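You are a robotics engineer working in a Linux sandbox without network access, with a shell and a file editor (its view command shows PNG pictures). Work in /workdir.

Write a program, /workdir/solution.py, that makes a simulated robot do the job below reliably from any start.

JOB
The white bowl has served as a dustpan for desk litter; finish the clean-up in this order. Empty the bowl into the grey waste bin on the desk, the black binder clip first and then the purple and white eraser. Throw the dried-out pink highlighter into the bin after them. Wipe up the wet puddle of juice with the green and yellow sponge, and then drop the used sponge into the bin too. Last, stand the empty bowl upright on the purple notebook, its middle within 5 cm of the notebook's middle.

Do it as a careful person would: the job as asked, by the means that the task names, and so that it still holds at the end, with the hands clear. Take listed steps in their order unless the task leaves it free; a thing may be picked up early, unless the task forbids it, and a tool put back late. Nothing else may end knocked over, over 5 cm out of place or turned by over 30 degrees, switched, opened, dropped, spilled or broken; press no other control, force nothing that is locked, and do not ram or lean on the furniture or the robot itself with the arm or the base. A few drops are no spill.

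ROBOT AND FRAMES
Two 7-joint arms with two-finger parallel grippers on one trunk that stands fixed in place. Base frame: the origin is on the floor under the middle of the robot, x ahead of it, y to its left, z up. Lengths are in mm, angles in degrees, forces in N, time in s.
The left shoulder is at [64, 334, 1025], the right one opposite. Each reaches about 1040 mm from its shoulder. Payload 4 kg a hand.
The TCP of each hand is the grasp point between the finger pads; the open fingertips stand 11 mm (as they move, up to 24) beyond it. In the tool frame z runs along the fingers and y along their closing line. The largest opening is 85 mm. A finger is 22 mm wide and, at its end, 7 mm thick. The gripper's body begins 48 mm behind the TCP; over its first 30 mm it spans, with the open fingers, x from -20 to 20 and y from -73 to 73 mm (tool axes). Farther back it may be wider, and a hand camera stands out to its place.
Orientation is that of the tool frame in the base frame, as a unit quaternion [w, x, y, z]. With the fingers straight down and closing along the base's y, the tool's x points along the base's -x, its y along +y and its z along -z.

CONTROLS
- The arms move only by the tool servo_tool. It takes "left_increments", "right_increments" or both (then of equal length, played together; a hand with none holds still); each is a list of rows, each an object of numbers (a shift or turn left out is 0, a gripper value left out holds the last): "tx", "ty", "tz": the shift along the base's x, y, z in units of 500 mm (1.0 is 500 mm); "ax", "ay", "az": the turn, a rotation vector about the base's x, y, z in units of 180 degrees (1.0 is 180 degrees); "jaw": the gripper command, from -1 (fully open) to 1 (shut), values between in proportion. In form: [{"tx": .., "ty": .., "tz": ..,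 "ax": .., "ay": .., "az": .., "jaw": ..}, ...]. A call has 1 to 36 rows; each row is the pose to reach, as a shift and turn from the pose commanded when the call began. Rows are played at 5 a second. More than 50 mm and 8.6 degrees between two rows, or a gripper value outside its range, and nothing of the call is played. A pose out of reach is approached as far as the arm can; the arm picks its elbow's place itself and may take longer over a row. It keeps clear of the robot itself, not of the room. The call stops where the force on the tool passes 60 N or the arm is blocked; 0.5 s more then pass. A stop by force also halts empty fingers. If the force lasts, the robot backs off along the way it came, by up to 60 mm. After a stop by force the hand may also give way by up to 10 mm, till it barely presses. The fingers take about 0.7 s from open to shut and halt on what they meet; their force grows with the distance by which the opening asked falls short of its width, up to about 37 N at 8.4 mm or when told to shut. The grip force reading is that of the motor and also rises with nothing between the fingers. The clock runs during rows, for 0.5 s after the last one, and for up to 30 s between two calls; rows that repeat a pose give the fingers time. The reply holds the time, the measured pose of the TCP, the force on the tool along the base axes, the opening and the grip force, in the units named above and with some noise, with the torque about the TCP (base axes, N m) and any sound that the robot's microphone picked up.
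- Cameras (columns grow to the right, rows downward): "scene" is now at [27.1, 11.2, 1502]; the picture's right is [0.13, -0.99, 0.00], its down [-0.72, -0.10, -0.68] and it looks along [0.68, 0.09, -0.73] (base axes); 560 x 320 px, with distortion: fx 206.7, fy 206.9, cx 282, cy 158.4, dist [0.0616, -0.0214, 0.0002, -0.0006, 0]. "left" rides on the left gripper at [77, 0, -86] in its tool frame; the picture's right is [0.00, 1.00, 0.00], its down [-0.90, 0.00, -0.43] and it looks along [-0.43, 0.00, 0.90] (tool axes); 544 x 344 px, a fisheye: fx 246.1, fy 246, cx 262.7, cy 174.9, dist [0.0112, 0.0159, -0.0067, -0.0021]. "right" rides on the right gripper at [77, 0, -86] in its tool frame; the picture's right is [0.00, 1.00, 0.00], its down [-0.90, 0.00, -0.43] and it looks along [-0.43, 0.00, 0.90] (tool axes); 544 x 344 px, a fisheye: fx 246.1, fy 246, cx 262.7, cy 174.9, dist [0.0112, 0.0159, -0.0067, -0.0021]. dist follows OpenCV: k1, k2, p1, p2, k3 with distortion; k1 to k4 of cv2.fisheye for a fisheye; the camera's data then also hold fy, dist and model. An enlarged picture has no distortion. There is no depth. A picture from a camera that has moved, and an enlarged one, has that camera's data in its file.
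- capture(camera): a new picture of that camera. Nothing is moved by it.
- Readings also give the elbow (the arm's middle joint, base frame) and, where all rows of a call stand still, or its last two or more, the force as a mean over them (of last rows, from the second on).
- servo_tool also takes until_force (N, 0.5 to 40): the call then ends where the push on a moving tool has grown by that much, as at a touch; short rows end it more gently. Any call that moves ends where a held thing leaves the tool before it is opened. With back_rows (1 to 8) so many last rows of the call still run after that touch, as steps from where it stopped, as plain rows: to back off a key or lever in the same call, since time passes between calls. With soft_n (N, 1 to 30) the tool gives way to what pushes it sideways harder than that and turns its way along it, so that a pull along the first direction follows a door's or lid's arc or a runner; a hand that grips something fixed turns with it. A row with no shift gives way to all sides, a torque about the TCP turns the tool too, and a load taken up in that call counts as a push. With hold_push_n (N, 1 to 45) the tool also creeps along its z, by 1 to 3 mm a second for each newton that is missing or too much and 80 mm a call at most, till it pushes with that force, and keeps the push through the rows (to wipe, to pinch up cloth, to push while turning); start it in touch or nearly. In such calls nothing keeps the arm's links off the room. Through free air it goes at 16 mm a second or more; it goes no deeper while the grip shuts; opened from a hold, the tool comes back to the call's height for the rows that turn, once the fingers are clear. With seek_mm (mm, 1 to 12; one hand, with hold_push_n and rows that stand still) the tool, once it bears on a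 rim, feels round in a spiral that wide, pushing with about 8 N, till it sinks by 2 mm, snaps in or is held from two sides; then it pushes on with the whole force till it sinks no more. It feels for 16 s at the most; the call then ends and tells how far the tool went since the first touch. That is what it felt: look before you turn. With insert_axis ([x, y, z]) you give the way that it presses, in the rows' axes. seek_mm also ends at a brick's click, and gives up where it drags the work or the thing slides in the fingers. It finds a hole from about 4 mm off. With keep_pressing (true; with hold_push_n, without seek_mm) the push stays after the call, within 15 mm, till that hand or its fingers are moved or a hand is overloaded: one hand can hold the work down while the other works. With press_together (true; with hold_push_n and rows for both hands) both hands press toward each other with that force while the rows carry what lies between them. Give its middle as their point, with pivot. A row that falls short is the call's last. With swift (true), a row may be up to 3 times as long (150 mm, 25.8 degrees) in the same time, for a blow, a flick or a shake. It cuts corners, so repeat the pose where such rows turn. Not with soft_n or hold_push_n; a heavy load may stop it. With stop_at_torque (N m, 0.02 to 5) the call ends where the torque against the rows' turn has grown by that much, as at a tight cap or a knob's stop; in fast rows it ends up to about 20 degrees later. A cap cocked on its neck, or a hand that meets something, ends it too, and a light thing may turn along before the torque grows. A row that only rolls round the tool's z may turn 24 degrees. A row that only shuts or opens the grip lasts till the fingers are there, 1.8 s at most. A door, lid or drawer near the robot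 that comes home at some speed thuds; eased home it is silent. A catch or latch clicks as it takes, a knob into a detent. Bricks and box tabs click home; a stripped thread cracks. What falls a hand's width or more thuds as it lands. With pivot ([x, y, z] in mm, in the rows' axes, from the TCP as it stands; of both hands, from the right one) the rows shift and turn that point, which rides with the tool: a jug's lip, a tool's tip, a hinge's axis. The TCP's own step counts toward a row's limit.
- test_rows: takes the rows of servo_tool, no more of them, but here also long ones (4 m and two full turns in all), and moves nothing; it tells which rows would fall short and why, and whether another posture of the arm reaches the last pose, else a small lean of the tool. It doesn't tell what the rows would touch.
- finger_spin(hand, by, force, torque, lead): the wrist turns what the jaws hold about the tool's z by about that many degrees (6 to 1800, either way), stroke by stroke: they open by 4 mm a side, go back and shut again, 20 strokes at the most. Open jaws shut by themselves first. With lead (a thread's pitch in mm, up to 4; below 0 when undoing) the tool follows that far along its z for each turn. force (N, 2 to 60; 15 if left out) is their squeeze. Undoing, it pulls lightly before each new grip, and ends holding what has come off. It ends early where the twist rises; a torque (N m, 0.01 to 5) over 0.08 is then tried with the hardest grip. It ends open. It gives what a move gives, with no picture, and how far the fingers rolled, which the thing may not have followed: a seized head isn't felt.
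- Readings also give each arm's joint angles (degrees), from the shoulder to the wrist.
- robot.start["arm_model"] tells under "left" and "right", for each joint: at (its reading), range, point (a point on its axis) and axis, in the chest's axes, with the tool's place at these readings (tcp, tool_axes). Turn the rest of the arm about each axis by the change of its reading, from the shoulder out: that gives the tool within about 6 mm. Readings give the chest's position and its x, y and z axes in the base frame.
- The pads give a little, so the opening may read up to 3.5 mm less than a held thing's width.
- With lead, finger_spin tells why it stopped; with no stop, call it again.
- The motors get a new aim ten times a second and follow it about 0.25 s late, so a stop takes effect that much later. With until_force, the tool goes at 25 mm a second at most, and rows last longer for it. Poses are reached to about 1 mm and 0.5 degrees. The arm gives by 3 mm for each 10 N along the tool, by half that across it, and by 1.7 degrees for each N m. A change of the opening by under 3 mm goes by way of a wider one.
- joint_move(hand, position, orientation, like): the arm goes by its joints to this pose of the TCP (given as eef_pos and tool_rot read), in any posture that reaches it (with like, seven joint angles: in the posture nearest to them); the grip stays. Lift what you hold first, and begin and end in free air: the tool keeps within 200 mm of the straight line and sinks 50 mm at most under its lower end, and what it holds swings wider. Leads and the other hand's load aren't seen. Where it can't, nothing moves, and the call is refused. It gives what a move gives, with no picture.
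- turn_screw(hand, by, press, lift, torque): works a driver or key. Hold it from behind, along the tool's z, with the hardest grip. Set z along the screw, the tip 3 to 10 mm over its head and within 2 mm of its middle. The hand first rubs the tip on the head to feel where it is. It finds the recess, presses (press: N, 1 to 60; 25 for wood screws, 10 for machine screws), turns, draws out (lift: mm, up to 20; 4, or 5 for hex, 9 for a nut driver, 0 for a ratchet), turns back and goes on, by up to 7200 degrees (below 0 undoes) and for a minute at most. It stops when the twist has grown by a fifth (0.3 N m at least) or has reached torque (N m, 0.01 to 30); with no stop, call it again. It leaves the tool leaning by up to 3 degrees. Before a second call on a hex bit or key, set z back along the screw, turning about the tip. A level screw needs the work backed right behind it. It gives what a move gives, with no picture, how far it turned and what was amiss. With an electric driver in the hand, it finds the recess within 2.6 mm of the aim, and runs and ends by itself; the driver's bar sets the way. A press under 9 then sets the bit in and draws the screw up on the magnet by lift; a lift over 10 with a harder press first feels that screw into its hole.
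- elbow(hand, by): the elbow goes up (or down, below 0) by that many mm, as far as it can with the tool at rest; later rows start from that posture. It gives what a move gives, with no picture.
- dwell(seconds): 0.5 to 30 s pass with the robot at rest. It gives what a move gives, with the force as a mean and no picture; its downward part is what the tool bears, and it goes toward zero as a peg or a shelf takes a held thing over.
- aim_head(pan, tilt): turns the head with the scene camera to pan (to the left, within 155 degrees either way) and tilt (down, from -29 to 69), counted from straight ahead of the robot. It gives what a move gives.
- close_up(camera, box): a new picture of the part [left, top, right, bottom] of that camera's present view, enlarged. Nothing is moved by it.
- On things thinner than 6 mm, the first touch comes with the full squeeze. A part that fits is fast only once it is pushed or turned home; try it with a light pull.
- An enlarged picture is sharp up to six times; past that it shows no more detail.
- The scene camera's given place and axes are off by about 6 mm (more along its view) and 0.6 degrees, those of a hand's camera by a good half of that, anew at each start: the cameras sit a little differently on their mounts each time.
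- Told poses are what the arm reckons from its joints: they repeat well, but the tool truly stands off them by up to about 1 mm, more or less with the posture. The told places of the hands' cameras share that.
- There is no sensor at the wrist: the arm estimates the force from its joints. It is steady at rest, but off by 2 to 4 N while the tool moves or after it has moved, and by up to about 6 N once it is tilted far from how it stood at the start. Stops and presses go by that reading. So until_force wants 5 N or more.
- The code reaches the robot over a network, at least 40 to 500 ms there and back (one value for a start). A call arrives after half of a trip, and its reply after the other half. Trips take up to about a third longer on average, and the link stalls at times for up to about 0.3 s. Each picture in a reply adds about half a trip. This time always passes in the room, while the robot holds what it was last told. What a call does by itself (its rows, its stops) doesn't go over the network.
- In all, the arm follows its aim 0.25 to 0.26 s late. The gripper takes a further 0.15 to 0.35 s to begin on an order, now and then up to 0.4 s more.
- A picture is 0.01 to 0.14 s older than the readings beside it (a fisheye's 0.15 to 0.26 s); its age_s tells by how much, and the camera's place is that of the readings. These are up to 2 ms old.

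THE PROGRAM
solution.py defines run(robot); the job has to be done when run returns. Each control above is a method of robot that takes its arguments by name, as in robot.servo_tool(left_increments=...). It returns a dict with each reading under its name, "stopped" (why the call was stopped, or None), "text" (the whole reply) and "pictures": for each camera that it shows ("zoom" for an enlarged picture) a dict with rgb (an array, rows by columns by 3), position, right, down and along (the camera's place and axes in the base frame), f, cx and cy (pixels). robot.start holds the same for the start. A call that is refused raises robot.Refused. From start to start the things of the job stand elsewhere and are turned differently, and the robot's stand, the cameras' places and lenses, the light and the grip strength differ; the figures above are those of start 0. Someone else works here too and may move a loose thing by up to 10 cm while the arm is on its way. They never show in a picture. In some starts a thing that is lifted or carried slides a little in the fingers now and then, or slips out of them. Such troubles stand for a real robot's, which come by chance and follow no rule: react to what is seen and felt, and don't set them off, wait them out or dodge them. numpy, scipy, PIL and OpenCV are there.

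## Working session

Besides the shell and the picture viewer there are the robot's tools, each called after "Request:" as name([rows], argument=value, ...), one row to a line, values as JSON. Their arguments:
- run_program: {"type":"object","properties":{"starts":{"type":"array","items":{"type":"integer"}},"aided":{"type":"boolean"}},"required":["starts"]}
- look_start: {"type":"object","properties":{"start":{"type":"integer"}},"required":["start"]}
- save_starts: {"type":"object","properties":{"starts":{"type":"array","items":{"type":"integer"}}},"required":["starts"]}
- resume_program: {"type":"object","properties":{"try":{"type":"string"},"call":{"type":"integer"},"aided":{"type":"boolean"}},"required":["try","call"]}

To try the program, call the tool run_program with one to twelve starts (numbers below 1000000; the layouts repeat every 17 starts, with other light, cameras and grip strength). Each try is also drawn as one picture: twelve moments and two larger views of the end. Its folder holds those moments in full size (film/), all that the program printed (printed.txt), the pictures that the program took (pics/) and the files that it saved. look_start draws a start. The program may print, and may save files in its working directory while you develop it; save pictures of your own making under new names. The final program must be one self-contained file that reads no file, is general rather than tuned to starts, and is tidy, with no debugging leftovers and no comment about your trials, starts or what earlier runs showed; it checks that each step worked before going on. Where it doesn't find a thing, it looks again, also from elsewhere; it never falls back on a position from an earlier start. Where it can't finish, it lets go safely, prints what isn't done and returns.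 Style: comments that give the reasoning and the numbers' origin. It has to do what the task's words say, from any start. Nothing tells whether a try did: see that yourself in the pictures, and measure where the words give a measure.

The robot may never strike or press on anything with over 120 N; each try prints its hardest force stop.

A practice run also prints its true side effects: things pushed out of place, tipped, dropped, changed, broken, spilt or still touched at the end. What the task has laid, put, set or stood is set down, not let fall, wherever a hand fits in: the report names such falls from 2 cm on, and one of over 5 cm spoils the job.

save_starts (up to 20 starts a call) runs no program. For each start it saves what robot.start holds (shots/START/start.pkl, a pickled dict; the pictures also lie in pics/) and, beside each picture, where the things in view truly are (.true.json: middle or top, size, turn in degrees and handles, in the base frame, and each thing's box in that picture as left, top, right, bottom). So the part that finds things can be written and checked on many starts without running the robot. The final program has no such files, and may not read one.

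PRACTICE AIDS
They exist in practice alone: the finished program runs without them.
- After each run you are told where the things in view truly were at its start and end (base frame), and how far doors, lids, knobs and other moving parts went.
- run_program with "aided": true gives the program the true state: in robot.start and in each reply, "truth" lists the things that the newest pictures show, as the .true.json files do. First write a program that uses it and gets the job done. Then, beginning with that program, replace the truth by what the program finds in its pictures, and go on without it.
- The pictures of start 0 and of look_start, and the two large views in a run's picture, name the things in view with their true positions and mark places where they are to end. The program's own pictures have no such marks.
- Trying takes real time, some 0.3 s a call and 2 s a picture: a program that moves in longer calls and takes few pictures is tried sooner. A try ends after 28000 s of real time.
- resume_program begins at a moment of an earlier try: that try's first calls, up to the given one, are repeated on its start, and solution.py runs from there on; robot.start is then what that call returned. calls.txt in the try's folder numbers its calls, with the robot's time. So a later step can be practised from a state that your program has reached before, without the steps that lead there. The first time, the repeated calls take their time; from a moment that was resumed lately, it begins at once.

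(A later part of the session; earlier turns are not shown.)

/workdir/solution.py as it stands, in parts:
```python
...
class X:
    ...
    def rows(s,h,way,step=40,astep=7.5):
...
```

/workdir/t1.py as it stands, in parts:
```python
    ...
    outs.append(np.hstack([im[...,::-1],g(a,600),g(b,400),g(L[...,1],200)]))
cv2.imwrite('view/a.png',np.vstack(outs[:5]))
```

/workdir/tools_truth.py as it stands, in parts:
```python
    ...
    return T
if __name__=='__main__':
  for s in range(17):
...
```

```bash
cd /workdir; cut -c1-260 runs/006_start0/printed.txt | sed -e "s/ q \[[^]]*\]//" -e "s/'corners.*//" -e "s/'name': //" -e "s/None \[\]//"; ls runs/006_start0/pics | grep png
```

```text
2.2 left [329.7, 330.3, 1200.2] F [1.4, -2.3, 1.3] w 85.1 0.0 
5.8 right [639.8, -170.3, 1079.6] F [0.4, -0.3, -0.5] w 35.6 0.1 
8.0 right [640.0, -129.2, 850.2] F [0.3, -1.0, 0.4] w 35.6 0.0 
10.5 right [640.4, -130.1, 778.2] F [0.1, -0.4, 1.2] w 35.6 0.1 
12.6 right [640.4, -130.1, 778.3] F [0.2, -0.2, 1.1] w 15.6 36.8 
    {'highlighter', 'centre': [641.0, -130.0, 759.0], 'yaw': -90.0, 'tilt': 0, 'foot_top_z': [750.0, 767.0]}
15.5 right [639.1, -150.7, 1089.5] F [-0.5, 0.3, 0.5] w 15.6 36.7 
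    {'highlighter', 'centre': [639.0, -151.0, 1070.0], 'yaw': -91.0, 'tilt': 0, 'foot_top_z': [1061.0, 1078.0]}
18.7 right [528.1, 96.0, 1090.5] F [0.1, -0.7, 0.1] w 15.6 36.8 None ['right hand out of reach, approached as far as the arm can: row 7 (row 7: joint 6 at its end (1 is at the shoulder); short by 5.0 mm and 0.0 deg
20.3 right [523.8, 99.9, 1019.7] F [-0.5, -0.6, 1.1] w 15.6 36.7 
22.5 right [523.8, 99.5, 1020.0] F [-0.4, 0.1, 0.9] w 49.5 0.1 None ['heard: thud']
23.9 right [548.0, 99.7, 1061.4] F [-0.7, -0.3, 0.7] w 49.5 0.1 None ['right hand out of reach, approached as far as the arm can: row 2 (row 2: joint 4, 6 at its end (1 is at the shoulder); short by 7.0 mm and 0.0 
    {'highlighter', 'centre': [517.0, 101.0, 762.0], 'yaw': -90.0, 'tilt': 36, 'foot_top_z': [751.0, 774.0]}
29.3 right [476.2, -509.1, 1089.3] F [-0.4, -0.4, -0.1] w 85.1 0.1 
31.4 right [476.0, -507.3, 850.1] F [-0.2, -1.0, -0.2] w 85.1 0.2 
34.2 right [476.1, -507.4, 782.5] F [-0.5, 0.0, 0.4] w 85.1 0.0 
36.1 right [476.2, -507.6, 783.4] F [-0.4, 0.1, 2.7] w 57.2 4.1 
37.9 right [476.3, -507.6, 783.7] F [-0.5, 0.1, 3.6] w 52.8 5.6 
39.6 right [476.6, -507.5, 784.4] F [-0.2, -0.3, 3.8] w 49.5 6.0 
41.3 right [476.8, -507.5, 784.4] F [-0.4, -0.2, 4.8] w 45.5 7.2 
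42.7 right [475.1, -508.1, 848.5] F [0.3, -0.8, -0.2] w 44.9 5.7 
    {'sponge', 'centre': [475.0, -508.0, 825.0], 
45.4 right [590.1, -273.1, 899.4] F [-0.7, -0.7, 0.5] w 44.9 5.1 
    {'sponge', 'centre': [590.0, -274.0, 876.0], 
47.5 right [509.9, -313.4, 800.5] F [0.4, -0.8, 0.5] w 44.9 5.3 
49.2 right [510.2, -312.9, 788.4] F [0.4, -1.0, 2.6] w 45.1 6.3 stopped in row 5 (right hand): the force on the tool changed by as much as was asked; the commanded pose now lies on the row's line, as far along as
52.3 right [639.9, -313.7, 784.9] F [-4.1, 0.4, 5.1] w 45.1 6.7 
    {'sponge', 'centre': [638.0, -314.0, 766.0], 
54.5 right [590.1, -272.1, 898.9] F [0.7, -0.6, 0.5] w 44.9 5.9 
    {'sponge', 'centre': [590.0, -273.0, 875.0], 
56.3 right [529.4, -288.4, 799.7] F [0.5, -0.8, 0.6] w 44.9 5.4 
58.0 right [530.9, -288.2, 788.2] F [0.3, -0.4, 3.0] w 45.1 6.1 stopped in row 4 (right hand): the force on the tool changed by as much as was asked; the commanded pose now lies on the row's line, as far along as
64.0 right [532.0, -338.6, 784.2] F [3.0, -0.2, 4.8] w 45.1 6.8 
    {'sponge', 'centre': [535.0, -339.0, 766.0], 
66.0 right [587.4, -272.4, 896.9] F [-0.4, -0.5, 0.1] w 44.9 5.2 
    {'sponge', 'centre': [587.0, -273.0, 873.0], 
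68.6 right [589.4, -313.7, 1100.8] F [-0.3, -1.1, -0.3] w 44.9 5.4 
72.3 right [527.0, 87.0, 1099.1] F [0.0, -0.6, 0.4] w 44.9 5.2 None ['right hand out of reach, approached as far as the arm can: row 11 (row 11: joint 6 at its end (1 is at the shoulder); short by 13.0 mm and 0.0 de
73.9 right [524.7, 99.8, 1019.6] F [0.3, 0.5, 0.5] w 44.9 4.9 
76.2 right [524.8, 99.6, 1019.6] F [0.3, 0.8, 0.8] w 84.7 0.1 None ['heard: thud']
77.7 right [546.8, 100.3, 1057.7] F [-0.4, -0.5, 0.4] w 84.7 0.1 None ['right hand out of reach, approached as far as the arm can: row 2 (row 2: joint 4, 6 at its end (1 is at the shoulder); short by 10.0 mm and 0.0 
    {'sponge', 'centre': [566.0, 91.0, 786.0], 
82.5 right [398.9, -400.2, 1150.4] F [0.0, 0.7, 1.0] w 84.7 0.0 
[[-2.22044605e-16 -9.78147601e-01  2.07911691e-01]
 [-1.00000000e+00  2.17192398e-16 -4.61656692e-17]
 [ 0.00000000e+00 -2.07911691e-01 -9.78147601e-01]]
86.0 left [420.9, -128.0, 1130.2] F [1.4, 0.1, 0.3] w 36.3 0.0 
88.4 left [406.4, -127.4, 885.2] F [1.9, -0.8, 0.9] w 36.3 0.1 
90.8 left [420.9, -128.1, 818.3] F [2.0, 0.6, 0.7] w 36.3 0.0 
92.9 left [420.8, -128.5, 818.4] F [2.1, 1.2, 3.4] w 9.9 36.0 
    {'cereal bowl', 'centre': [494.0, -128.0, 784.0], 'yaw': 169.0, 'tilt': 0, 'foot_top_z': [750.0, 818.0]}
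95.4 left [421.5, -128.0, 857.2] F [1.3, -0.2, -2.1] w 9.9 36.7 
    {'cereal bowl', 'centre': [493.0, -127.0, 815.0], 'yaw': 169.0, 'tilt': 6, 'foot_top_z': [772.0, 858.0]}
98.9 left [419.9, -127.8, 1129.4] F [1.0, 1.1, -2.7] w 9.9 36.7 
104.2 left [477.5, 412.1, 1130.3] F [0.8, 0.5, -1.9] w 9.9 37.3 
    {'cereal bowl', 'centre': [549.0, 413.0, 1087.0], 'yaw': 169.0, 'tilt': 7, 'foot_top_z': [1043.0, 1132.0]}
108.3 left [477.0, 411.7, 850.4] F [0.6, -1.0, -1.6] w 9.9 36.8 
    {'cereal bowl', 'centre': [549.0, 413.0, 808.0], 'yaw': 169.0, 'tilt': 6, 'foot_top_z': [764.0, 852.0]}
110.9 left [478.5, 412.4, 837.9] F [1.3, -1.7, 3.2] w 4.0 33.8 stopped in row 7 (left hand): the force on the tool changed by as much as was asked; the commanded pose now lies on the row's line, as far along as t
    {'cereal bowl', 'centre': [550.0, 413.0, 798.0], 'yaw': 169.0, 'tilt': 2, 'foot_top_z': [761.0, 835.0]}
114.5 left [477.1, 412.1, 838.1] F [0.4, -0.3, -0.2] w 36.1 0.1 
115.9 left [460.7, 411.7, 906.7] F [1.4, -0.7, 1.2] w 36.1 0.1 
    {'cereal bowl', 'centre': [548.0, 412.0, 797.0], 'yaw': 169.0, 'tilt': 0, 'foot_top_z': [763.0, 831.0]}
000_left.png
000_right.png
000_scene.png
008_right.png
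010_right.png
017_right.png
021_right.png
030_right.png
032_right.png
037_right.png
040_right.png
046_right.png
048_right.png
056_right.png
064_left.png
066_left.png
071_left.png
073_left.png
076_left.png
079_left.png
```

```bash
cd /workdir; cat > mont.py <<'E'
import sys,cv2,numpy as np,glob
def mont(files,cols,out='view/a.png',sc=1.0,gamma=1.0):
    ims=[]
    for f in files:
        im=cv2.imread(f); im=(255*(im/255.)**gamma).astype('u1'); im=cv2.resize(im,None,fx=sc,fy=sc,interpolation=cv2.INTER_AREA); cv2.putText(im,f.split('/')[1][4:]+' '+f.split('/')[-1][:-4],(3,14),0,.45,(0,255,255)); ims.append(im)
    h=max(i.shape[0] for i in ims); w=max(i.shape[1] for i in ims)
    ims=[cv2.copyMakeBorder(i,0,h-i.shape[0],0,w-i.shape[1],0) for i in ims]
    while len(ims)%cols: ims.append(ims[0]*0)
    cv2.imwrite(out,np.vstack([np.hstack(ims[i:i+cols]) for i in range(0,len(ims),cols)]))
if __name__=='__main__':
    fs=[]
    for a in sys.argv[3:]: fs+=sorted(glob.glob(a))
    mont(fs,int(sys.argv[1]),sc=float(sys.argv[2]))
E
python3 mont.py 4 0.8 runs/006_start0/pics/0{08,17,21,30,32,37,40,46,48,56,66,79}*.png
```

```text
(no output)
```

View /workdir/view/a.png

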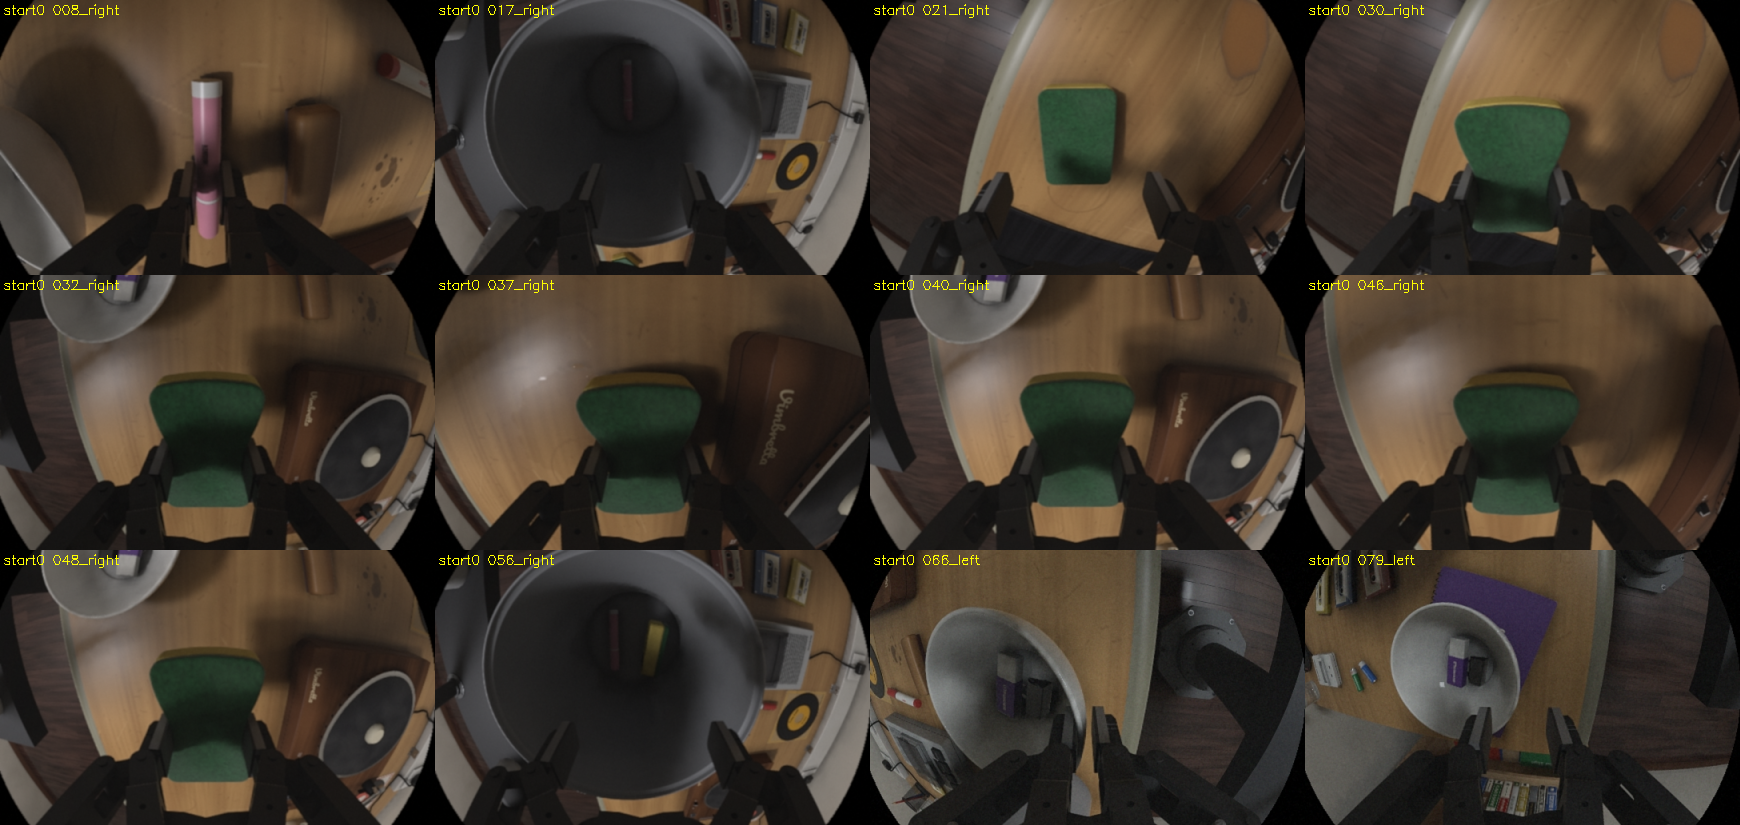

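```bash
cd /workdir; mkdir -p src; cat > collect.py <<'E'
import numpy as np, cv2, pickle
from scipy.spatial.transform import Rotation as Rot
DOWN=np.diag([-1.,1,-1])
def rotation(p):
    return (Rot.from_rotvec([-p[5],p[4],0],degrees=True)*Rot.from_euler('z',p[3],degrees=True)).as_matrix()@DOWN
def jaw(w): return float(np.clip(1-2*w/85,-1,1))
class X:
    def __init__(s,robot):
        s.r=robot; s.T={}; s.upd(robot.start); s.data=[]
        s.cmd={h:np.r_[robot.start[h+'_eef_pos'],0,0,0] for h in('left','right')}
    def upd(s,r):
        if 'left_eef_pos' in r: s.last=r
        for t in r.get('truth',[]): s.T[t['name']]=t
        return r
    def frame(s,h):
        q=s.last[h+'_tool_rot']; return np.array(s.last[h+'_eef_pos'],float),Rot.from_quat([*q[1:],q[0]]).as_matrix()
    def go(s,h,b,w=None):
        a=s.cmd[h]; b=np.array(b,float)
        n=int(np.ceil(max(np.linalg.norm(b[:3]-a[:3])/42,(abs(b[3]-a[3])+np.linalg.norm(b[4:]-a[4:]))/7.5,1)))
        ps=[a+(b-a)*k/n for k in range(1,n+1)]+[b,b]
        for i in range(0,len(ps),36):
            p0,R0=s.frame(h); rows=[]
            for p in ps[i:i+36]:
                d=(p[:3]-p0)/500; t=Rot.from_matrix(rotation(p)@R0.T).as_rotvec()/np.pi
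                rows.append(dict(zip(('tx','ty','tz','ax','ay','az'),map(float,[*d,*t]))))
                if w is not None: rows[-1]['jaw']=jaw(w)
            s.upd(s.r.servo_tool(**{h+'_increments':rows}))
        s.cmd[h]=b; s.say(h)
    def say(s,h):
        r=s.last; extra=[l for l in r['text'].split('\n') if not l.startswith(('left_','right_','chest','head','clock','left joints','right joints'))]
        s.data.append(('log',r['clock'],h,r[h+'_eef_pos'],r[h+'_joint angles'],r[h+'_elbow'],extra))
    def cap(s,c,tag,box=None):
        r=s.upd(s.r.capture(camera=c) if box is None else s.r.close_up(camera=c,box=box))
        s.data.append((tag,c,r['pictures'][c if box is None else 'zoom'],s.frame(c) if c!='scene' else None,dict(s.T)))
def run(robot):
    x=X(robot); H='right'
    x.go('left',[380,400,1170,45,0,0]); x.cap('left','park'); x.cap('scene','scene')
    b=np.array(x.T['cereal bowl']['centre']); az=np.degrees(np.arctan2(b[1]+330,b[0]-60))
    for k,yaw in enumerate((-40,-130,-220,-310)):
        x.go(H,[b[0],b[1],1075,az+yaw,0,0]); x.cap(H,f'spin{k}')
        if k==2:
            x.upd(robot.elbow(hand=H,by=200)); x.say(H)
    b=np.array(x.T['cereal bowl']['centre']); B=np.array(x.T['waste bin']['centre'])
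    u=(b-B)[:2]/np.linalg.norm((b-B)[:2]); yaw=np.degrees(np.arctan2(-u[1],-u[0]))-360
    p=b[:2]+u*20
    x.go(H,[*p,1075,yaw,0,0]); x.go(H,[*p,900,yaw,0,0]); x.cap(H,'near'); x.cap(H,'nearzoom',[150,40,380,270])
    x.cap('scene','scene2')
    pickle.dump(x.data,open('data.pkl','wb'))
E
cp collect.py solution.py
```

```text
(no output)
```

Request:
run_program(starts=[18,21,25,28,40,43], aided=true)

```text
start 18: the program ran to its end; ended at 23 s after 17 calls; force stops 0; side effects: sponge was laid on the spill, not wiped over it; picture: runs/007_start18/film.png
truly, at the start (base frame, mm): binder clip middle [500.0, -358.0, 766.0], turned -174.0 degrees; waste bin middle [524.0, 52.0, 885.0], turned 91.0 degrees; eraser middle [496.0, -371.0, 770.0], turned -175.0 degrees; highlighter middle [690.0, -130.0, 758.0], turned -90.0 degrees; sponge middle [686.0, -500.0, 766.0]; cereal bowl middle [495.0, -359.0, 784.0], turned 96.0 degrees; notebook middle [542.0, 472.0, 756.0], turned -31.0 degrees
truly, at the end (base frame, mm): binder clip middle [500.0, -358.0, 766.0], turned -174.0 degrees; waste bin middle [524.0, 52.0, 885.0], turned 91.0 degrees; eraser middle [496.0, -371.0, 770.0], turned -175.0 degrees; highlighter middle [690.0, -130.0, 758.0], turned -90.0 degrees; sponge middle [686.0, -500.0, 766.0]; cereal bowl middle [495.0, -359.0, 784.0], turned 96.0 degrees; notebook middle [542.0, 472.0, 756.0], turned -31.0 degrees; speed switch middle [762.0, -395.0, 806.0], slid to 0.0 (shut 0.0, open 30.0); record player start key middle [770.0, -485.0, 802.0], slid to -0.0 (shut 0.0, open 2.0); record player volume knob middle [770.0, -522.0, 808.0], turned to -140.0 degrees (shut -140.0, open 140.0); velvet record brush middle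 [760.0, -130.0, 763.0], turned -80.0 degrees; record player middle [870.0, -390.0, 804.0], turned -90.0 degrees; platter middle [878.0, -350.0, 807.0], turned to -0.0 degrees (shut 0.0, open 360.0); tonearm middle [900.0, -500.0, 848.0], turned to 13.9 degrees (shut 14.0, open -2.0)
truly, parts that move: record player start key slides from 0 (shut) to 2 (open) mm: -0 at the start, -0 to -0 on the way, -0 at the end; record player volume knob turns from -140 (shut) to 140 (open) degrees: -140 at the start, -140 to -140 on the way, -140 at the end; speed switch slides from 0 (shut) to 30 (open) mm: 0 at the start, 0 to 0 on the way, 0 at the end; platter turns from 0 (shut) to 360 (open) degrees: -0 at the start, -0 to -0 on the way, -0 at the end; tonearm turns from 14 (shut) to -2 (open) degrees: 13.9 at the start, 13.9 to 13.9 on the way, 13.9 at the end; left tempo fader slides from 0 (shut) to 36 (open) mm: 18 at the start, 18 to 18 on the way, 18 at the end

start 21: the program ran to its end; ended at 27 s after 17 calls; force stops 0; side effects: sponge was laid on the spill, not wiped over it; picture: runs/007_start21/film.png
truly, at the start (base frame, mm): binder clip middle [570.0, -121.0, 766.0], turned 0.0 degrees; waste bin middle [575.0, 150.0, 885.0], turned -90.0 degrees; eraser middle [575.0, -108.0, 770.0], turned -1.0 degrees; highlighter middle [649.0, -17.0, 758.0], turned -174.0 degrees; sponge middle [534.0, -275.0, 766.0]; cereal bowl middle [575.0, -120.0, 784.0], turned -90.0 degrees; notebook middle [525.0, 410.0, 756.0], turned -58.0 degrees
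truly, at the end (base frame, mm): binder clip middle [570.0, -121.0, 766.0], turned 0.0 degrees; waste bin middle [575.0, 150.0, 885.0], turned -90.0 degrees; eraser middle [575.0, -108.0, 770.0], turned -1.0 degrees; highlighter middle [649.0, -17.0, 758.0], turned -174.0 degrees; sponge middle [534.0, -275.0, 766.0]; cereal bowl middle [575.0, -120.0, 784.0], turned -90.0 degrees; notebook middle [525.0, 410.0, 756.0], turned -58.0 degrees; velvet record brush middle [760.0, -80.0, 763.0], turned -80.0 degrees; speed switch middle [762.0, -345.0, 806.0], slid to 0.0 (shut 0.0, open 30.0); platter middle [878.0, -300.0, 807.0], turned to -0.0 degrees (shut 0.0, open 360.0); marker pen middle [880.0, -5.0, 759.0], turned -5.0 degrees; record player start key middle [770.0, -435.0, 802.0], slid to -0.0 (shut 0.0, open 2.0); record player middle [870.0, -340.0, 804.0], turned -90.0 degrees; tape recorder lid middle [837.0, 130.0, 807.0], turned to -0.0 degrees (shut 0.0, open 100.0); tape recorder middle [860.0, 130.0, 778.0], turned -90.0 degrees
truly, parts that move: platter turns from 0 (shut) to 360 (open) degrees: -0 at the start, -0 to -0 on the way, -0 at the end; tape recorder lid turns from 0 (shut) to 100 (open) degrees: -0 at the start, -0 to -0 on the way, -0 at the end; tape stop key slides from 0 (shut) to 2 (open) mm: -0 at the start, -0 to -0 on the way, -0 at the end; tape rewind key slides from 0 (shut) to 2 (open) mm: -0 at the start, -0 to -0 on the way, -0 at the end; tape play key slides from 0 (shut) to 2 (open) mm: -0 at the start, -0 to -0 on the way, -0 at the end; tape record key slides from 0 (shut) to 2 (open) mm: -0 at the start, -0 to -0 on the way, -0 at the end; speed switch slides from 0 (shut) to 30 (open) mm: 0 at the start, 0 to 0 on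 the way, 0 at the end; record player start key slides from 0 (shut) to 2 (open) mm: -0 at the start, -0 to -0 on the way, -0 at the end

start 25: the program ran to its end; ended at 23 s after 17 calls; force stops 0; side effects: sponge was laid on the spill, not wiped over it; picture: runs/007_start25/film.png
truly, at the start (base frame, mm): binder clip middle [464.0, -175.0, 766.0], turned 177.0 degrees; waste bin middle [480.0, 91.0, 885.0], turned 82.0 degrees; eraser middle [459.0, -187.0, 770.0], turned 176.0 degrees; highlighter middle [623.0, -183.0, 758.0], turned -73.0 degrees; sponge middle [453.0, -423.0, 766.0]; cereal bowl middle [459.0, -175.0, 784.0], turned 88.0 degrees; notebook middle [600.0, 489.0, 756.0], turned -112.0 degrees
truly, at the end (base frame, mm): binder clip middle [464.0, -175.0, 766.0], turned 177.0 degrees; waste bin middle [480.0, 91.0, 885.0], turned 82.0 degrees; eraser middle [459.0, -187.0, 770.0], turned 176.0 degrees; highlighter middle [623.0, -183.0, 758.0], turned -73.0 degrees; sponge middle [453.0, -423.0, 766.0]; cereal bowl middle [459.0, -175.0, 784.0], turned 88.0 degrees; notebook middle [600.0, 489.0, 756.0], turned -112.0 degrees; velvet record brush middle [710.0, -130.0, 763.0], turned -80.0 degrees; speed switch middle [712.0, -395.0, 806.0], slid to 0.0 (shut 0.0, open 30.0); tape play key middle [705.0, 96.0, 793.0], slid to -0.0 (shut 0.0, open 2.0); platter middle [828.0, -350.0, 807.0], turned to -0.0 degrees (shut 0.0, open 360.0); tape record key middle [705.0, 128.0, 793.0], slid to -0.0 (shut 0.0, open 2.0); marker pen middle [830.0, -55.0, 759.0], turned -5.0 degrees; record player middle [820.0, -390.0, 804.0], turned -90.0 degrees; tape recorder lid middle [787.0, 80.0, 807.0], turned to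 -0.0 degrees (shut 0.0, open 100.0)
truly, parts that move: tape stop key slides from 0 (shut) to 2 (open) mm: -0 at the start, -0 to -0 on the way, -0 at the end; tape rewind key slides from 0 (shut) to 2 (open) mm: -0 at the start, -0 to -0 on the way, -0 at the end; speed switch slides from 0 (shut) to 30 (open) mm: 0 at the start, 0 to 0 on the way, 0 at the end; tape play key slides from 0 (shut) to 2 (open) mm: -0 at the start, -0 to -0 on the way, -0 at the end; record player start key slides from 0 (shut) to 2 (open) mm: -0 at the start, -0 to -0 on the way, -0 at the end; platter turns from 0 (shut) to 360 (open) degrees: -0 at the start, -0 to -0 on the way, -0 at the end; tape record key slides from 0 (shut) to 2 (open) mm: -0 at the start, -0 to -0 on the way, -0 at the end; tape recorder lid turns from 0 (shut) to 100 (open) degrees: -0 at the start, -0 to -0 on the way, -0 at the end

start 28: the program ran to its end; ended at 23 s after 17 calls; force stops 0; side effects: sponge was laid on the spill, not wiped over it; picture: runs/007_start28/film.png
truly, at the start (base frame, mm): binder clip middle [520.0, -121.0, 766.0], turned 0.0 degrees; waste bin middle [525.0, 150.0, 885.0], turned -90.0 degrees; eraser middle [525.0, -108.0, 770.0], turned -1.0 degrees; highlighter middle [570.0, -11.0, 758.0], turned -13.0 degrees; sponge middle [462.0, -305.0, 766.0]; cereal bowl middle [525.0, -120.0, 784.0], turned -90.0 degrees; notebook middle [636.0, 517.0, 756.0], turned 13.0 degrees
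truly, at the end (base frame, mm): binder clip middle [520.0, -121.0, 766.0], turned 0.0 degrees; waste bin middle [525.0, 150.0, 885.0], turned -90.0 degrees; eraser middle [525.0, -108.0, 770.0], turned -1.0 degrees; highlighter middle [570.0, -11.0, 758.0], turned -13.0 degrees; sponge middle [462.0, -305.0, 766.0]; cereal bowl middle [525.0, -120.0, 784.0], turned -90.0 degrees; notebook middle [636.0, 517.0, 756.0], turned 13.0 degrees; velvet record brush middle [710.0, -80.0, 763.0], turned -80.0 degrees; speed switch middle [712.0, -345.0, 806.0], slid to 0.0 (shut 0.0, open 30.0); platter middle [828.0, -300.0, 807.0], turned to -0.0 degrees (shut 0.0, open 360.0); marker pen middle [830.0, -5.0, 759.0], turned -5.0 degrees; record player start key middle [720.0, -435.0, 802.0], slid to -0.0 (shut 0.0, open 2.0); record player middle [820.0, -340.0, 804.0], turned -90.0 degrees; tape recorder lid middle [787.0, 130.0, 807.0], turned to -0.0 degrees (shut 0.0, open 100.0); record player volume knob middle [720.0, -472.0, 808.0], turned to -140.0 degrees (shut -140.0, open 140.0); tape recorder middle [810.0, 130.0, 778.0], turned -90.0 degrees
truly, parts that move: platter turns from 0 (shut) to 360 (open) degrees: -0 at the start, -0 to -0 on the way, -0 at the end; tape recorder lid turns from 0 (shut) to 100 (open) degrees: -0 at the start, -0 to -0 on the way, -0 at the end; tape stop key slides from 0 (shut) to 2 (open) mm: -0 at the start, -0 to -0 on the way, -0 at the end; tape rewind key slides from 0 (shut) to 2 (open) mm: -0 at the start, -0 to -0 on the way, -0 at the end; tape play key slides from 0 (shut) to 2 (open) mm: -0 at the start, -0 to -0 on the way, -0 at the end; tape record key slides from 0 (shut) to 2 (open) mm: -0 at the start, -0 to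 -0 on the way, -0 at the end; speed switch slides from 0 (shut) to 30 (open) mm: 0 at the start, 0 to 0 on the way, 0 at the end; record player start key slides from 0 (shut) to 2 (open) mm: -0 at the start, -0 to -0 on the way, -0 at the end

start 40: the program ran to its end; ended at 22 s after 17 calls; force stops 0; side effects: sponge was laid on the spill, not wiped over it; picture: runs/007_start40/film.png
truly, at the start (base frame, mm): binder clip middle [596.0, -149.0, 766.0], turned 26.0 degrees; waste bin middle [537.0, 136.0, 885.0], turned 78.0 degrees; eraser middle [595.0, -136.0, 770.0], turned 25.0 degrees; highlighter middle [454.0, -185.0, 758.0], turned -91.0 degrees; sponge middle [485.0, -526.0, 766.0]; cereal bowl middle [600.0, -146.0, 784.0], turned -64.0 degrees; notebook middle [581.0, 415.0, 756.0], turned -163.0 degrees
truly, at the end (base frame, mm): binder clip middle [596.0, -149.0, 766.0], turned 26.0 degrees; waste bin middle [537.0, 136.0, 885.0], turned 78.0 degrees; eraser middle [595.0, -136.0, 770.0], turned 25.0 degrees; highlighter middle [454.0, -185.0, 758.0], turned -91.0 degrees; sponge middle [485.0, -526.0, 766.0]; cereal bowl middle [600.0, -146.0, 784.0], turned -64.0 degrees; notebook middle [581.0, 415.0, 756.0], turned -163.0 degrees; velvet record brush middle [760.0, -130.0, 763.0], turned -80.0 degrees; marker pen middle [880.0, -55.0, 759.0], turned -5.0 degrees; platter middle [878.0, -350.0, 807.0], turned to -0.0 degrees (shut 0.0, open 360.0); tape recorder lid middle [837.0, 80.0, 807.0], turned to -0.0 degrees (shut 0.0, open 100.0); record player middle [870.0, -390.0, 804.0], turned -90.0 degrees; record player start key middle [770.0, -485.0, 802.0], slid to -0.0 (shut 0.0, open 2.0); tape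 recorder middle [860.0, 80.0, 778.0], turned -90.0 degrees; record player volume knob middle [770.0, -522.0, 808.0], turned to -140.0 degrees (shut -140.0, open 140.0); top desk drawers desk drawer middle [631.0, 30.0, 504.0], slid to 0.0 (shut 0.0, open 385.0)
truly, parts that move: tape record key slides from 0 (shut) to 2 (open) mm: -0 at the start, -0 to -0 on the way, -0 at the end; tape recorder lid turns from 0 (shut) to 100 (open) degrees: -0 at the start, -0 to -0 on the way, -0 at the end; platter turns from 0 (shut) to 360 (open) degrees: -0 at the start, -0 to -0 on the way, -0 at the end; tape stop key slides from 0 (shut) to 2 (open) mm: -0 at the start, -0 to -0 on the way, -0 at the end; tape rewind key slides from 0 (shut) to 2 (open) mm: -0 at the start, -0 to -0 on the way, -0 at the end; tape play key slides from 0 (shut) to 2 (open) mm: -0 at the start, -0 to -0 on the way, -0 at the end; speed switch slides from 0 (shut) to 30 (open) mm: 0 at the start, 0 to 0 on the way, 0 at the end; record player start key slides from 0 (shut) to 2 (open) mm: -0 at the start, -0 to -0 on the way, -0 at the end

start 43: the program ran to its end; ended at 21 s after 17 calls; force stops 0; side effects: sponge was laid on the spill, not wiped over it; picture: runs/007_start43/film.png
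truly, at the start (base frame, mm): binder clip middle [530.0, -70.0, 766.0], turned 83.0 degrees; waste bin middle [496.0, 183.0, 885.0], turned -80.0 degrees; eraser middle [518.0, -64.0, 770.0], turned 82.0 degrees; highlighter middle [640.0, -80.0, 758.0], turned -90.0 degrees; sponge middle [442.0, -219.0, 766.0]; cereal bowl middle [530.0, -65.0, 784.0], turned -7.0 degrees; notebook middle [470.0, 455.0, 756.0], turned 4.0 degrees
truly, at the end (base frame, mm): binder clip middle [530.0, -70.0, 766.0], turned 83.0 degrees; waste bin middle [496.0, 183.0, 885.0], turned -80.0 degrees; eraser middle [518.0, -64.0, 770.0], turned 82.0 degrees; highlighter middle [640.0, -80.0, 758.0], turned -90.0 degrees; sponge middle [442.0, -219.0, 766.0]; cereal bowl middle [530.0, -65.0, 784.0], turned -7.0 degrees; notebook middle [470.0, 455.0, 756.0], turned 4.0 degrees; velvet record brush middle [710.0, -80.0, 763.0], turned -80.0 degrees; tape stop key middle [705.0, 82.0, 793.0], slid to -0.0 (shut 0.0, open 2.0); marker pen middle [830.0, -5.0, 759.0], turned -5.0 degrees; tape recorder lid middle [787.0, 130.0, 807.0], turned to -0.0 degrees (shut 0.0, open 100.0); tape recorder middle [810.0, 130.0, 778.0], turned -90.0 degrees; platter middle [828.0, -300.0, 807.0], turned to -0.0 degrees (shut 0.0, open 360.0); record player middle [820.0, -340.0, 804.0], turned -90.0 degrees; top desk drawers desk drawer middle [581.0, 80.0, 504.0], slid to 0.0 (shut 0.0, open 385.0)
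truly, parts that move: tape recorder lid turns from 0 (shut) to 100 (open) degrees: -0 at the start, -0 to -0 on the way, -0 at the end; tape stop key slides from 0 (shut) to 2 (open) mm: -0 at the start, -0 to -0 on the way, -0 at the end; tape rewind key slides from 0 (shut) to 2 (open) mm: -0 at the start, -0 to -0 on the way, -0 at the end; tape play key slides from 0 (shut) to 2 (open) mm: -0 at the start, -0 to -0 on the way, -0 at the end; tape record key slides from 0 (shut) to 2 (open) mm: -0 at the start, -0 to -0 on the way, -0 at the end; speed switch slides from 0 (shut) to 30 (open) mm: 0 at the start, 0 to 0 on the way, 0 at the end; platter turns from 0 (shut) to 360 (open) degrees: -0 at the start, -0 to -0 on the way, -0 at the end; record player start key slides from 0 (shut) to 2 (open) mm: -0 at the start, -0 to -0 on the way, -0 at the end
```

```bash
cd /workdir; python3 -c "
import pickle
d=pickle.load(open('runs/007_start21/data.pkl','rb'))
for e in d:
    if e[0]=='log': print(e[1:])
"
```

```text
(2.5, 'left', [379.8, 399.8, 1170.2], [3.7, 1.6, 17.0, 82.2, -0.5, 96.2, 148.4], [74.0, 334.9, 1445.0], [])
(6.2, 'right', [575.3, -120.1, 1074.4], [44.2, 40.5, 54.2, 53.5, -32.3, 98.4, 159.4], [265.2, -142.9, 1340.9], [])
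(10.2, 'right', [574.5, -119.9, 1075.1], [48.6, 45.8, 71.8, 53.1, -44.1, 104.1, 75.0], [270.0, -107.0, 1314.0], [])
(14.1, 'right', [575.4, -120.5, 1075.3], [50.0, 48.2, 79.5, 54.0, -49.9, 106.1, -11.6], [272.0, -92.9, 1300.9], [])
(17.4, 'right', [575.5, -120.5, 1075.8], [31.7, 35.3, 21.7, 52.9, -12.4, 93.3, -32.1], [272.0, -206.0, 1366.9], ['right hand out of reach, approached as far as the arm can: row 1'])
(21.0, 'right', [574.6, -120.1, 1075.0], [39.1, 37.4, 39.3, 53.3, -22.8, 95.5, -116.3], [265.0, -171.9, 1355.9], [])
(23.2, 'right', [574.4, -139.5, 1074.4], [36.3, 35.7, 35.5, 55.4, -19.9, 93.9, -97.8], [264.1, -188.1, 1363.9], [])
(25.4, 'right', [575.2, -140.5, 900.9], [38.5, 42.3, 34.1, 77.6, -24.1, 67.6, -92.1], [287.9, -157.1, 1333.9], [])
```

```bash
cd /workdir; python3 -c "
from mont import *
fs=[]
for s in (21,25,43):
    f=sorted(glob.glob(f'runs/007_start{s}/pics/*.png'))[3:]
    fs+=[f[i] for i in (1,2,4,6,7,8)]
mont(fs,6,sc=.55)"
```

```text
(no output)
```

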